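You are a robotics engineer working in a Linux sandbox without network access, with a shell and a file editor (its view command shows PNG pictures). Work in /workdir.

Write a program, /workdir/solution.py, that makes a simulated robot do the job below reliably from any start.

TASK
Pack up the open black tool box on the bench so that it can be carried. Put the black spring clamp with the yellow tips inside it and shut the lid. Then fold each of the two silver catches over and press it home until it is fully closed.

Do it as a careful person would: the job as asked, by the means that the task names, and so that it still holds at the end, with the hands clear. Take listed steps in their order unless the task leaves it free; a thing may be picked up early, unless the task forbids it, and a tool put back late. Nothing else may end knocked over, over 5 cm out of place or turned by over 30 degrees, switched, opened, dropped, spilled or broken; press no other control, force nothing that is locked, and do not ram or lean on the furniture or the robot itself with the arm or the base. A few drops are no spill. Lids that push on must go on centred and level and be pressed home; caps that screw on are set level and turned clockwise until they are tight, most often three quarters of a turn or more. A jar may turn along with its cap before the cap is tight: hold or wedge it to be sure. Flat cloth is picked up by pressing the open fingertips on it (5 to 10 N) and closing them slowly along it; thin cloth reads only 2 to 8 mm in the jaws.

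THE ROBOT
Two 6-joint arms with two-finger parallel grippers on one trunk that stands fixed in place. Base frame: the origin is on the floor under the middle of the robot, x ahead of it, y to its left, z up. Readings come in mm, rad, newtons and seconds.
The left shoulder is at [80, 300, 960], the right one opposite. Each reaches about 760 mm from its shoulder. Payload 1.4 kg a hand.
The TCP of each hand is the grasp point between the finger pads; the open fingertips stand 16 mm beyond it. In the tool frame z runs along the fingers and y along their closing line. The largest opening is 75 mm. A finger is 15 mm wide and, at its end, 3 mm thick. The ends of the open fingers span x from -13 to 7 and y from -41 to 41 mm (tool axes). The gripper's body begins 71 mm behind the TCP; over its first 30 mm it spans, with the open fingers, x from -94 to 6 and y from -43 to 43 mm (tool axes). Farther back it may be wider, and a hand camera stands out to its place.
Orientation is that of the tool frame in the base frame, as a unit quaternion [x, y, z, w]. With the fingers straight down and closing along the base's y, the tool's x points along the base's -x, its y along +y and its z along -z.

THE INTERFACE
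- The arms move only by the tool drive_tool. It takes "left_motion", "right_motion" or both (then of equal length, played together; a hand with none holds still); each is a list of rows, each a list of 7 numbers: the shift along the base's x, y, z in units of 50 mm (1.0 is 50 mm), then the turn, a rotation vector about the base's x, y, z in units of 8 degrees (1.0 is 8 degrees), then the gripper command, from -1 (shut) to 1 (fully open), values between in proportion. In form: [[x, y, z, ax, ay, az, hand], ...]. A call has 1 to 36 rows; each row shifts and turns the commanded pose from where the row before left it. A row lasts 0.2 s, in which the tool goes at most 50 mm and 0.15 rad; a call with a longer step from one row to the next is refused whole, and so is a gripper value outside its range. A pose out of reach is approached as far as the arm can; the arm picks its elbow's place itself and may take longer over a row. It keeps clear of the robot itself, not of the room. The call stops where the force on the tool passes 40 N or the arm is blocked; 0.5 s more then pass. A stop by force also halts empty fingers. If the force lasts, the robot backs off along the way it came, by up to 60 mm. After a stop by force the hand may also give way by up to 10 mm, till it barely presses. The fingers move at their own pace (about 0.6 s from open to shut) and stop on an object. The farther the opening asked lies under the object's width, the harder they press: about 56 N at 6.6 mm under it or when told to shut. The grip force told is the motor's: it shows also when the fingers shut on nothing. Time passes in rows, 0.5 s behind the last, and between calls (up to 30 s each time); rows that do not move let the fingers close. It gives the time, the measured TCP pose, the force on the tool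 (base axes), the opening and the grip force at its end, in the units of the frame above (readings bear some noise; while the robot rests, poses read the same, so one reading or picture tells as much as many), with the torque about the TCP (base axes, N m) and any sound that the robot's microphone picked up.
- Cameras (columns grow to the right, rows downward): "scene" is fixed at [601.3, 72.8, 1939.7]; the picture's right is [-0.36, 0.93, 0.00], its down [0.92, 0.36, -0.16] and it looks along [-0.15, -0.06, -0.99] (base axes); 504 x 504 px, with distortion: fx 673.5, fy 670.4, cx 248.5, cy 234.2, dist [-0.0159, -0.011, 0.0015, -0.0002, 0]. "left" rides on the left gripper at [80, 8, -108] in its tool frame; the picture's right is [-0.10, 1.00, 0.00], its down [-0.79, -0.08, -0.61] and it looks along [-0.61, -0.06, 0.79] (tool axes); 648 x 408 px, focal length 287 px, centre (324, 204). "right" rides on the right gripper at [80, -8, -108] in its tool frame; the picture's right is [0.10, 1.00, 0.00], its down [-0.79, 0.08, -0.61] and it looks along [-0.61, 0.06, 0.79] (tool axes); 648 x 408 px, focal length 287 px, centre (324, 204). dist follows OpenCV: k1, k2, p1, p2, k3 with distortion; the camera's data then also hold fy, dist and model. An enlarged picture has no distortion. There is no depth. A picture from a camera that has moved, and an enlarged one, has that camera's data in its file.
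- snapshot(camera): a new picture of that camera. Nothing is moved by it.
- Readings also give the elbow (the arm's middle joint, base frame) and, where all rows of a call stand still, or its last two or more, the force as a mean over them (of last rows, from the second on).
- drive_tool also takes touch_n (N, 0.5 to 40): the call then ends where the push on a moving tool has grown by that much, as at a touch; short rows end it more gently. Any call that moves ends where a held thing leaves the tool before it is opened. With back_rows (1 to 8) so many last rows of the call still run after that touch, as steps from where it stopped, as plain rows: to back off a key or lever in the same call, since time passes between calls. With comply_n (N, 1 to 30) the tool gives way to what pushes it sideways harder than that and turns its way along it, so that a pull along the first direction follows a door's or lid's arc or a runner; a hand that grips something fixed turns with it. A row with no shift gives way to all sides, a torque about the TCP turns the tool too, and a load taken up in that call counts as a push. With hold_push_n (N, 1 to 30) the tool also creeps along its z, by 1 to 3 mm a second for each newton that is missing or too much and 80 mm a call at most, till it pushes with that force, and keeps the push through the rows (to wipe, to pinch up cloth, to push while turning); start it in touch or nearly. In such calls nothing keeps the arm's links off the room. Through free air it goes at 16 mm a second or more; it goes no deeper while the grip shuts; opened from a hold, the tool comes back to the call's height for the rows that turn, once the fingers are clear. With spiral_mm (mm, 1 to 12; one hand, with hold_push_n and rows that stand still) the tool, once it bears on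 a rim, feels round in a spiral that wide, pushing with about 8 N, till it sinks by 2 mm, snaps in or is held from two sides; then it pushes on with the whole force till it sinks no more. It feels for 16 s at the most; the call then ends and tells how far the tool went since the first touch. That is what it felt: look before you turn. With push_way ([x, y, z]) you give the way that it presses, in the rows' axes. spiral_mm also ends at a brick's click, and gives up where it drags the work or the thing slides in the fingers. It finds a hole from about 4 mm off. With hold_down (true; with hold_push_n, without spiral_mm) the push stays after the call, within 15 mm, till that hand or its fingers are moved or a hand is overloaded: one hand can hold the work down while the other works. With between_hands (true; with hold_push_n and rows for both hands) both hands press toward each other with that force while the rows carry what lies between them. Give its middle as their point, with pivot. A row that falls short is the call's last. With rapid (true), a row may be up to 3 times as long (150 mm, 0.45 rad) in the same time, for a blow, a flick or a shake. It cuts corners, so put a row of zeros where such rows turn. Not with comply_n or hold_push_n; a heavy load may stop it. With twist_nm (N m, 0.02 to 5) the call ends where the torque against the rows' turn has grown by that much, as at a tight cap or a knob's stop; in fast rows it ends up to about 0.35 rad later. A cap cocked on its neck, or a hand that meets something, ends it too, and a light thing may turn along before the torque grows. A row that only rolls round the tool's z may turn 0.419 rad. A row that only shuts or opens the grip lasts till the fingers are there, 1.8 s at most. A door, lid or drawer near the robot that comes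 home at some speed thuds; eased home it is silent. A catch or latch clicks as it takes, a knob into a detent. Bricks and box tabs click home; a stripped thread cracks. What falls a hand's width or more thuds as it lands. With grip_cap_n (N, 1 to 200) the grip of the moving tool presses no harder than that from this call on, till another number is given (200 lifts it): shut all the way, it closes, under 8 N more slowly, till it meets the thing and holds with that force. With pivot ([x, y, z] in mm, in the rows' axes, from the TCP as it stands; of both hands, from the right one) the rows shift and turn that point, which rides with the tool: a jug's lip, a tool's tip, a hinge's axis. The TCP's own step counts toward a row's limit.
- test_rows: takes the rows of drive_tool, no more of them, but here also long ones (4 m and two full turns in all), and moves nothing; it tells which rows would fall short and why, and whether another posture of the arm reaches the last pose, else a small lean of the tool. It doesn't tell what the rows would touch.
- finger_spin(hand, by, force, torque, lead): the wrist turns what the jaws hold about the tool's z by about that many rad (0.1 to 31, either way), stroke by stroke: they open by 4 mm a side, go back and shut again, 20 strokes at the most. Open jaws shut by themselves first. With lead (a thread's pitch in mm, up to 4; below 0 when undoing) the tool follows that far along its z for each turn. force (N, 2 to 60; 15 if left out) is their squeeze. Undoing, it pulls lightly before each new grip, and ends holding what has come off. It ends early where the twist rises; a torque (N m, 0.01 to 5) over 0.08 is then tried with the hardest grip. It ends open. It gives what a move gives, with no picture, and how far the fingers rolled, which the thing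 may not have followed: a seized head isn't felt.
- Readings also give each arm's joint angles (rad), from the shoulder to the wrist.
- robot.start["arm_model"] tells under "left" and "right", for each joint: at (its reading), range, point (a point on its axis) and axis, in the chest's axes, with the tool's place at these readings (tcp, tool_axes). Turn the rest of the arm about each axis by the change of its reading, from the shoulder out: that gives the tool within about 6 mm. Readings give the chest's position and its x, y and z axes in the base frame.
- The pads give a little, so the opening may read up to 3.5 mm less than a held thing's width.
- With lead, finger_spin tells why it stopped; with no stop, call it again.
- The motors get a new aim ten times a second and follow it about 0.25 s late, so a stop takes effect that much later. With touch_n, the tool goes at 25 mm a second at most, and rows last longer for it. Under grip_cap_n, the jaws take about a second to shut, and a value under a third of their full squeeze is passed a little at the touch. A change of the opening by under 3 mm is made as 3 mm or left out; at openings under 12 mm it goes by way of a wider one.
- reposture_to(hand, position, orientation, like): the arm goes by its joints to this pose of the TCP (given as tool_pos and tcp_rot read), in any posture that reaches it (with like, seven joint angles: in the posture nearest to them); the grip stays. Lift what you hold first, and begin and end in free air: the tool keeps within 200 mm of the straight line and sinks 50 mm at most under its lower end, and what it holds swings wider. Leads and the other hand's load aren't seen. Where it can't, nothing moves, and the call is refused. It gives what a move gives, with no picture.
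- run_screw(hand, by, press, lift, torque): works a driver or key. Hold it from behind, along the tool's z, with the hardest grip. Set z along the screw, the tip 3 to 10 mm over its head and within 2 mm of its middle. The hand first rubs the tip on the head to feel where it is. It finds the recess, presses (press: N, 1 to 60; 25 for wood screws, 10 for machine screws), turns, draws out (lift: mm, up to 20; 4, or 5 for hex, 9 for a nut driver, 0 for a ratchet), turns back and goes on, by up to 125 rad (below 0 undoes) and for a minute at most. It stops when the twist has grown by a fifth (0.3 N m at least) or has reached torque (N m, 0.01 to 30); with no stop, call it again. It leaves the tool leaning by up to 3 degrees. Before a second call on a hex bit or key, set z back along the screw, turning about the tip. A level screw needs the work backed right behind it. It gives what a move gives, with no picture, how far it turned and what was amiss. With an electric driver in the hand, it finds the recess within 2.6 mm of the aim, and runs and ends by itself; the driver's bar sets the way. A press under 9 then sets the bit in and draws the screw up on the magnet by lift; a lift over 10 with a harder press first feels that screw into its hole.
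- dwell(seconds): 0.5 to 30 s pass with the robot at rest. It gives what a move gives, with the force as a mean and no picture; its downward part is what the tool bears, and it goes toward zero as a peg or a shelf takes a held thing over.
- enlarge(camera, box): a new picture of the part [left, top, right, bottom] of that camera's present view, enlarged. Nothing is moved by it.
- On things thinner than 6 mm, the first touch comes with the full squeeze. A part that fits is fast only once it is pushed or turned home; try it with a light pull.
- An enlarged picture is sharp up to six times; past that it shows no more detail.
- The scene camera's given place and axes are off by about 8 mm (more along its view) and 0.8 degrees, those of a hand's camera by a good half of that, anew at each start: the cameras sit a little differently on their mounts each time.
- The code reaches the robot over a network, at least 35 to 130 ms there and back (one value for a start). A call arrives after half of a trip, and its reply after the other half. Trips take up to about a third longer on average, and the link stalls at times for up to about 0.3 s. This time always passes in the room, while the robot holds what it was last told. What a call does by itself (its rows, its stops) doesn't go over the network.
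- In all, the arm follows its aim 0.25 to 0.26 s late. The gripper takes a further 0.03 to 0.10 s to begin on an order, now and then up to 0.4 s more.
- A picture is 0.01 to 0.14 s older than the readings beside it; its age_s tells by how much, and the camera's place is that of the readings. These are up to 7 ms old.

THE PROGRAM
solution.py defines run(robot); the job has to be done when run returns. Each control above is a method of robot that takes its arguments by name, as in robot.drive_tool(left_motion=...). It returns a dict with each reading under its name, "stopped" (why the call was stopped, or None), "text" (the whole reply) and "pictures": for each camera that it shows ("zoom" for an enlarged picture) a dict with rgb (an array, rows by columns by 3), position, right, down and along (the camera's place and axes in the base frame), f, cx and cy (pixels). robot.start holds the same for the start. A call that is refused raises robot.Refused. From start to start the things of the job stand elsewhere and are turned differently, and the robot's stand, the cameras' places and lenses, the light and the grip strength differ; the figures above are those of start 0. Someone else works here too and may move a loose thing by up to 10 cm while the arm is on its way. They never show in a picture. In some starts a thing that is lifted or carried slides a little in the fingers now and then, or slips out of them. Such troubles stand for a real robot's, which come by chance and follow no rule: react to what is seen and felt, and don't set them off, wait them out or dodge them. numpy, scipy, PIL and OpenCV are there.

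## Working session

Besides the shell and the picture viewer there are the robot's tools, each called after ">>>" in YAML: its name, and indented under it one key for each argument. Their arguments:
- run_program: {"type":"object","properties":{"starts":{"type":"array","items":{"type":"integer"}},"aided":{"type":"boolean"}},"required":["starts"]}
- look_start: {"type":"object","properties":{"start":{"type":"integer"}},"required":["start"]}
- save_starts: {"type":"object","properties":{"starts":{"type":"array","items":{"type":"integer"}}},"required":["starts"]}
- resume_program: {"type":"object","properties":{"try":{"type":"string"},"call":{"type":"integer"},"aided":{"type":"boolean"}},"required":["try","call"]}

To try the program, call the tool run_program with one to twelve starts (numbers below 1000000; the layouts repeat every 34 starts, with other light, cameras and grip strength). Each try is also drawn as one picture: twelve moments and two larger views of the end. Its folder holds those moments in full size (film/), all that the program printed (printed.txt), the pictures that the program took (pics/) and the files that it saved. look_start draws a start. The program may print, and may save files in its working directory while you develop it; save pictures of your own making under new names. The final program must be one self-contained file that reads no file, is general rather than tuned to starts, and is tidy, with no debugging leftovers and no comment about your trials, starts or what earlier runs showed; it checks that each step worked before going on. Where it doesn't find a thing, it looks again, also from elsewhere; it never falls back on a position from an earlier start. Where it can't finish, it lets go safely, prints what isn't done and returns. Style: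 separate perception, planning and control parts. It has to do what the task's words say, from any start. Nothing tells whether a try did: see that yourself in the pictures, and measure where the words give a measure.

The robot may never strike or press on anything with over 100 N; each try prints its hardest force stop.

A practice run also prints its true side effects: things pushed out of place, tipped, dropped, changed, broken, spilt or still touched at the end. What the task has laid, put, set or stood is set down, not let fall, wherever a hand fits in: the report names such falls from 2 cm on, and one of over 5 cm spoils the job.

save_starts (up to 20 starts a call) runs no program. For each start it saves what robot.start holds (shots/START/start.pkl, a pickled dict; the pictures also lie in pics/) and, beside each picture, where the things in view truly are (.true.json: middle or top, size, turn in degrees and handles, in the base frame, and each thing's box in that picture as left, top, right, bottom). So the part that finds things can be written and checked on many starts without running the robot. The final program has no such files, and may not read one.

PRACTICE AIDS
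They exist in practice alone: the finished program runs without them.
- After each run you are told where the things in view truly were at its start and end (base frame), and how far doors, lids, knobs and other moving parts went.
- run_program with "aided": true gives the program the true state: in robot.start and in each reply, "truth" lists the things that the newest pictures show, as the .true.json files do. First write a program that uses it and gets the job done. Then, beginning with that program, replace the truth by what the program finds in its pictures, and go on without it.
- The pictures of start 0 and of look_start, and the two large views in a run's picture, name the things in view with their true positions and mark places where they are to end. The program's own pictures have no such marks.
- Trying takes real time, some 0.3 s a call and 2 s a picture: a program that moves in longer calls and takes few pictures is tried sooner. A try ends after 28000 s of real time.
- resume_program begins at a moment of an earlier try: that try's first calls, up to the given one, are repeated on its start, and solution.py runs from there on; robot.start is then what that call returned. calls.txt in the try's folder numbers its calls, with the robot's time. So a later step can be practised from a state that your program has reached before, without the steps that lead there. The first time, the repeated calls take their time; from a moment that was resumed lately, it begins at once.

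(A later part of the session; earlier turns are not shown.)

```bash
cd /workdir; cd dev && python3 sm.py 033; cd ..; cut -c1-190 runs/033_start111/dbg.txt | sed 's/TRUE box.*100.0\]//' | grep -n -B14 -A10 "force on the tool"; echo; cut -c1-190 runs/032_start116/dbg.txt | sed 's/TRUE box.*100.0\]//' | head -90
```

```text
start101 T g[13 -0] L lid p5 K c0 K c1 K end | fb.75 wb.74 fc.79 sc.65 hp.70 
start102 T g[-48 -35] L slide[1, -9, -6, -2, -2, 6] lid p5 K c0 K c1 box+4+1 K end | fb.82 wb.74 fc.81 sc.75 hp.77 
start103 T g[23 0] L lid p5 K c0 K c1 box+6+3 K end | fb.68 wb.67 fc.83 sc.83 hp.85 
start104 T g[32 21] L slide[-3, 4, -3, -8, -1, -3] lid p5 K c0 K c1 box+4+0 Kb end | fb.84 wb.78 fc.86 sc.79 hp.83 
start105 T g[8 0] L lid p5 K c0 K c1 box+4+1 Kb end | fb.82 wb.75 fc.78 sc.70 hp.60 
start106 T g[-72 41] g[-16 -23] no:sight_clamp L no:held_pose no:held_pose lid p5 K c0 K c1 Kb end | fb.83 wb.75 fc.83 sc.73 hp.29 
start107 T g[-19 23] L lid p5 K c0 K c1 K end | fb.84 wb.71 fc.86 sc.82 hp.78 
start108 T g[23 0] L lid p5 K c0 K c1 box+2+3 K end | fb.84 wb.70 fc.86 sc.80 hp.74 
start109 T g[27 24] L lid p5 K c0 K c1 box+3+2 Kb end | fb.79 wb.81 fc.85 sc.81 hp.50 
start110 T g[-32 26] L lid p5 K c0 K c1 box+5+5 K end | fb.68 wb.66 fc.82 sc.65 hp.58 
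start111 T g[-17 -22] no:sight_clamp !the clamp is no longer where it was') BACK T g[-41 -33] L lid p5 K c0 K c1 KF end | fb.83 wb.82 fc.80 sc.75 hp.58 
start112 T g[-33 27] L lid p5 K c0 K c1 box+4+1 K end | fb.77 wb.71 fc.81 sc.60 hp.61 
141-    [97] grip r 0 -> 0.0
142-    [98] follow r at [ -44. -163.  164.] err [-0.5  0.3 -0.2] 0.3d F [-11.   1.  -3.] w 0 
143-    [99] follow r at [  10. -152.  161.] err [-0.1 -0.   0.5] 0.3d F [-9.  1. -1.] w 0 
144-    [100] follow r at [ 105. -162.  153.] err [ 0.5 -0.2  1.2] 0.3d F [-14.   0.  -0.] w 0 
145-    [101] follow r at [ 105. -132.  150.] err [ 0.5 -0.1 -1.7] 0.2d F [-2. -1.  1.] w 0 
146-    press axes [ 49. -86. -13.] [ 50.  86. -13.]
147-     [102] press l [107.6 125.6 141.4] F [ 4.  1. -1.] off 9 r [ 107.8 -105.4  147.7] F [2. 0. 1.] off 6
148-     [103] press l [107.  122.7 141.1] F [-0.  3. -0.] off 18 r [103.9 -94.8 147.8] F [ 0. -2.  2.] off 7
149-     [104] press l [106.4 118.3 140.4] F [-6.  4. -3.] off 28 r [104.  -93.6 147.7] F [-7. -4.  0.] off 17
150-     [105] press l [106.  116.3 139.9] F [-4.  6. -2.] off 39 r [104.4 -92.5 147.7] F [-9. -8. -1.] off 28
151-     [106] press l [107.7 115.1 140.5] F [-0.  9. -1.] off 52 r [106.2 -91.7 147.9] F [ -8. -10.   0.] off 38
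152-     [107] press l [110.2 114.2 140.3] F [-5. 12. -2.] off 65 r [108.8 -90.8 148. ] F [ -5. -12.   1.] off 51
153-     [108] press l [110.  113.4 140.7] F [ 7. 15. -2.] off 79 r [109.4 -89.6 148.3] F [ -1. -15.   1.] off 64
154-     [109] press l [110.4 112.4 140.7] F [ 2. 17. -2.] off 92 r [110.3 -88.8 148.6] F [  2. -16.   1.] off 77
155:   !! call 110 ['heard: click', 'stopped in row 4 (right hand): the force on the tool passed its limit at 40 N (the readings are from after the stop); the commanded pose is now the measured 
156-     [111] press l [105.6 124.3 140.9] F [-3. -1. -1.] off 12 r [ 111.  -106.2  140.2] F [10.  2.  1.] off 10
157-    [112] follow l at [ 97. 169. 143.] err [-6.5 -7.9 -0.6] 2.6d F [ 2.  0. -0.] w 0 
158-    [113] follow r at [ 102. -154.  148.] err [-2.7  8.  -2.8] 1.3d F [-2.  0. -2.] w 0 
159-[113] stand_clear
160-    [114] follow l at [-151.  335.  257.] err [-1.9 -1.9  4.7] 1.1d F [4. 1. 2.] w 0 
161-    [115] follow r at [-273. -195.  315.] err [-2.6  3.7  7.1] 1.5d F [ 1. -0.  2.] w 0 

[0] survey
  [4/p1] find_box left -> True [(0.79, 270, 75), (0.41, 260, -1)] hand+=[0. 0. 0. 0. 0. 0.]  0.6s
[4] stow_clamp
[4] find_clamp
[4] take_bearings left
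    [5] follow l at [-126.  328.  260.] err [3.5 0.6 0.5] 0.4d F [-6. -1. -6.] w 75 
  [6/p2] watch_box  -> [105.0] [(0.64, 417, 93), (0.63, 418, 88)]   0.3s
  [7/p3] sight_box left -> True lid 105.0 [(0.87, 245, 88)] hand+=[ 19.8 -13.8 -20.7  -1.3   4.9  -0.5]  0.1s
  [8/p4] find_clamp  -> True [(0.82, 114, 17), (0.87, 92, 15), (0.43, 111, 0)]   clamp err [-1.1  2.5  1. ] 2.0s
[8] take_clamp
[8] reach_for_clamp
    grasp site [ 16. -18.] lean -8 tilt 43 clamp [-20.9 162.7   0. ] 11 litter 0
    [9] grip l 32 -> 32.1
    [10] follow l at [-33. 169.  88.] err [-1.6  0.4  0.9] 0.4d F [-5.  1. -1.] w 32 
  [11/p5] sight_box left -> True lid 105.0 [(0.79, 145, 85)] hand+=[-2.7  8.3  1.7 -0.   0.5 -1. ]  clamp err [-1.1  2.5  1. ] 0.1s
  [11/p5] sight_clamp left -> True [(0.79, 145, 85), (0.78, 48, 17), (0.79, 47, 17)] hand+=[-2.7  8.3  1.8  0.   0.5 -1. ]  clamp err [ 0.1 -0
    [12] follow l at [-19. 159.  39.] err [-1.7  0.8 -1.8] 0.2d F [-6.  2.  0.] w 32 
  [13/p6] sight_box left -> False lid 105.0 [(0.56, 83, 22)] hand+=[0. 0. 0. 0. 0. 0.]  clamp err [ 0.1 -0.5  0.2] 0.1s
  [13/p6] sight_clamp left -> True [(0.77, 52, 35), (0.75, 51, 34), (0.65, 58, 25)] hand+=[ 0.   0.  -3.2 -0.2 -0.3  0. ]  clamp err [-6.9  2.
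    [14] follow l at [ -7. 151.  23.] err [ 0.4 -1.1  2.8] 0.6d F [-7.  2. -0.] w 32 touch
  [15/p7] sight_box left -> False lid 105.0 [(0.48, 70, 8)] hand+=[0. 0. 0. 0. 0. 0.]  clamp err [-7.8  1.4 -1.2] 0.1s
  [15/p7] sight_clamp left -> True [(0.77, 45, 39), (0.74, 47, 35), (0.7, 50, 34)] hand+=[ 0.   0.  -1.9  0.  -0.  -0. ]  clamp err [-9.4  1.2
    [16] follow l at [ -7. 150.  19.] err [ 1.9 -1.7  3.3] 0.7d F [ 1. -1.  2.] w 32 touch
   !! call 17 ['stopped in row 2 (left hand): the held thing left the tool; the commanded pose is now the measured one']
  raised in take_clamp: Mishap('a move was cut short (stopped in row 2 (left hand): the held thing left the tool; the commanded pose is now the measured one)')
  raised in stow_clamp: Mishap('a move was cut short (stopped in row 2 (left hand): the held thing left the tool; the commanded pose is now the measured one)')
[17] draw_back
    [18] follow l at [-25. 158.  60.] err [-2.3 -0.2 -7.1] 1.1d F [ 3. -1. -0.] w 19 touch
[18] stow_clamp
[18] find_clamp
[18] take_bearings left
    [19] follow l at [-102.  359.  233.] err [-1.5  0.3 -2.2] 0.4d F [-1. -0. -3.] w 19 
  [20/p8] watch_box  -> [105.0] [(0.64, 418, 93), (0.64, 418, 93)]   clamp err [-14.1  -4.4  17.6] 0.4s
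  [21/p9] sight_box left -> True lid 105.0 [(0.92, 260, 106)] hand+=[  4.3 -11.    3.8   0.4   0.5   0.2]  clamp err [-14.1  -4.4  17.6] 0.1s
  [22/p10] find_clamp  -> True [(0.77, 109, 15), (0.87, 87, 15), (0.52, 85, 3)]   clamp err [0.3 2.1 0.7] 2.0s
[22] take_clamp
[22] reach_for_clamp
    grasp site [-34.  28.] lean -8 tilt 43 clamp [-13.9 168.6   0. ] -6 litter 1
    [23] grip l 40 -> 40.3
    [24] follow l at [-69. 226.  86.] err [-0.2 -0.2 -1. ] 0.5d F [-1. -0.  1.] w 40 
  [25/p11] sight_box left -> True lid 105.0 [(0.77, 161, 71)] hand+=[-4.1  7.8  4.2  0.1 -0.  -0.2]  clamp err [0.3 2.1 0.7] 0.1s
  [25/p11] sight_clamp left -> True [(0.77, 161, 71), (0.54, 90, 10), (0.54, 88, 9)] hand+=[-4.1  7.8  2.5 -0.1 -0.1 -0.2]  clamp err [-0.7 -1
    [26] follow l at [-57. 213.  42.] err [ 0.7 -0.5  0.5] 0.4d F [-0.  0.  3.] w 40 
  [27/p12] sight_box left -> True lid 105.0 [(0.69, 105, 42)] hand+=[ 0.2  0.  -3.2 -1.2  1.3 -0.5]  clamp err [-0.7 -1.  -0.6] 0.1s
  [27/p12] sight_clamp left -> True [(0.69, 105, 42), (0.6, 68, 14), (0.59, 70, 13)] hand+=[ 0.2  0.  -0.3 -1.1  1.3 -0.5]  clamp err [-3.1  0
    [28] follow l at [-49. 201.  19.] err [-1.5 -0.2 -2.1] 0.5d F [-6.  0.  0.] w 40 touch
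  [29/p13] sight_box left -> False lid 105.0 [(0.6, 60, 16)] hand+=[0. 0. 0. 0. 0. 0.]  clamp err [-3.1  0.5 -0.7] 0.1s
  [29/p13] sight_clamp left -> True [(0.6, 60, 16), (0.62, 61, 15), (0.58, 61, 12)] hand+=[ 0.   0.   0.3 -0.1 -0.   0. ]  clamp err [-2.3 -1.
    [30] follow l at [-45. 201.  16.] err [-1.   0.9  1.1] 0.3d F [-7.  0.  0.] w 40 touch
    [31] grip l 22 -> 22.3
    [32] grip l 0 -> 15.3
   !! call 33 ['stopped in row 21 (left hand): the held thing left the tool; the commanded pose is now the measured one']
  raised in take_clamp: Mishap('a move was cut short (stopped in row 21 (left hand): the held thing left the tool; the commanded pose is now the measured one)')
  raised in stow_clamp: Mishap('a move was cut short (stopped in row 21 (left hand): the held thing left the tool; the commanded pose is now the measured one)')
[33] draw_back
[33] stow_clamp
[33] find_clamp
[33] take_bearings left
    [34] follow l at [-100.  360.  239.] err [0.2 1.3 3.3] 0.5d F [4. 1. 2.] w 0 
  [35/p14] watch_box  -> [105.0] [(0.65, 418, 94), (0.64, 418, 93)]   0.4s
  [36/p15] sight_box left -> True lid 105.0 [(0.91, 280, 109)] hand+=[ 4.3 -7.7 -2.8  1.7 -0.8  0.5]  0.2s
  [37/p16] find_clamp  -> True [(0.86, 110, 18), (0.84, 108, 17), (0.83, 105, 16)]   clamp err [-0.6  2.8  0.9] 2.0s
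[37] take_clamp
[37] reach_for_clamp
    grasp site [ 8. -0.] lean 0 tilt 42 clamp [-47.3 260.3   0. ] -30 litter 0
    [38] grip l 75 -> 75.0
    [39] follow l at [-70. 272.  84.] err [-0.5 -0.3 -1.2] 0.2d F [2. 0. 2.] w 75 
  [40/p17] sight_box left -> True lid 105.0 [(0.88, 175, 92)] hand+=[-3.1  6.6 -0.2 -0.8 -0.  -0.2]  clamp err [-0.6  2.8  0.9] 0.1s
  [40/p17] sight_clamp left -> True [(0.88, 175, 92), (0.82, 80, 32), (0.64, 83, 17)] hand+=[-3.1  6.6  6.9 -0.6  0.4 -0.2]  clamp err [ 6.  -
    [41] follow l at [-50. 257.  38.] err [-0.2 -0.6 -0.8] 0.3d F [-0.  1.  1.] w 75 
  [42/p18] sight_box left -> True lid 105.0 [(0.83, 125, 65)] hand+=[ 0.4 -0.3 -2.6  1.  -0.4 -0.1]  clamp err [ 6.  -4.7  0.4] 0.1s
  [42/p18] sight_clamp left -> True [(0.83, 125, 65), (0.7, 104, 45), (0.6, 106, 29)] hand+=[ 0.4 -0.3 -1.9  1.7  0.3 -0.1]  clamp err [ 6.5 -
    [43] follow l at [-34. 251.  17.] err [-0.5  1.1 -0.2] 0.2d F [-9.  1.  1.] w 75 touch
  [44/p19] sight_box left -> False lid 105.0 [(0.82, 85, 46)] hand+=[0. 0. 0. 0. 0. 0.]  clamp err [ 6.5 -3.9  0.5] 0.1s
  [44/p19] sight_clamp left -> True [(0.7, 98, 53), (0.82, 85, 46), (0.6, 108, 36)] hand+=[ 0.   0.  -1.7  0.6  0.3 -0. ]  clamp err [ 5.4 -1.
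    [45] follow l at [-31. 252.  17.] err [ 3.  -0.2  3.8] 0.9d F [ 5. -1.  1.] w 75 touch
    [46] grip l 61 -> 60.9
    [47] grip l 0 -> 54.2
    [48] follow l at [-34. 253.  78.] err [ -3.4  -0.8 -10.9] 1.7d F [ 0. -1. -3.] w 54 
[48] lay_clamp
  [49/p20] held_pose left -> [ 0.1 -0.6 -4.1  2.6  0.5 -0.2] [(0.63, 110, 42)] hand+=[0. 0. 0. 0. 0. 0.]  0.1s
    [50] follow l at [-20. 173. 148.] err [-0.3  1.3 -1. ] 0.6d F [-6.  2. -3.] w 54 
    [51] follow l at [ -2. 105. 186.] err [-1.1 -0.9 -1. ] 0.3d F [-8.  5. -4.] w 54 
    [52] follow l at [ -4.  -1. 183.] err [ 2.7 -0.7 -1.2] 0.3d F [10. -6.  4.] w 54 
  [53/p21] watch_box  -> [105.0] [(0.66, 351, 83), (0.66, 351, 83)]   0.4s
  [54/p22] held_pose left -> [ 0.2  0.2 -0.6  0.4 -0.2 -0.2] [(0.66, 106, 46)] hand+=[0. 0. 0. 0. 0. 0.]  0.1s
[54] set_clamp_down
    [55] follow l at [-8.  1. 29.] err [-1.   0.8  1.5] 0.3d F [ 5. -4. -0.] w 54 
    [56] follow l at [-6.  0. 24.] err [0.1 0.1 8. ] 0.5d F [ 6. -4.  4.] w 54 touch
    [57] grip l 75 -> 75.0
```

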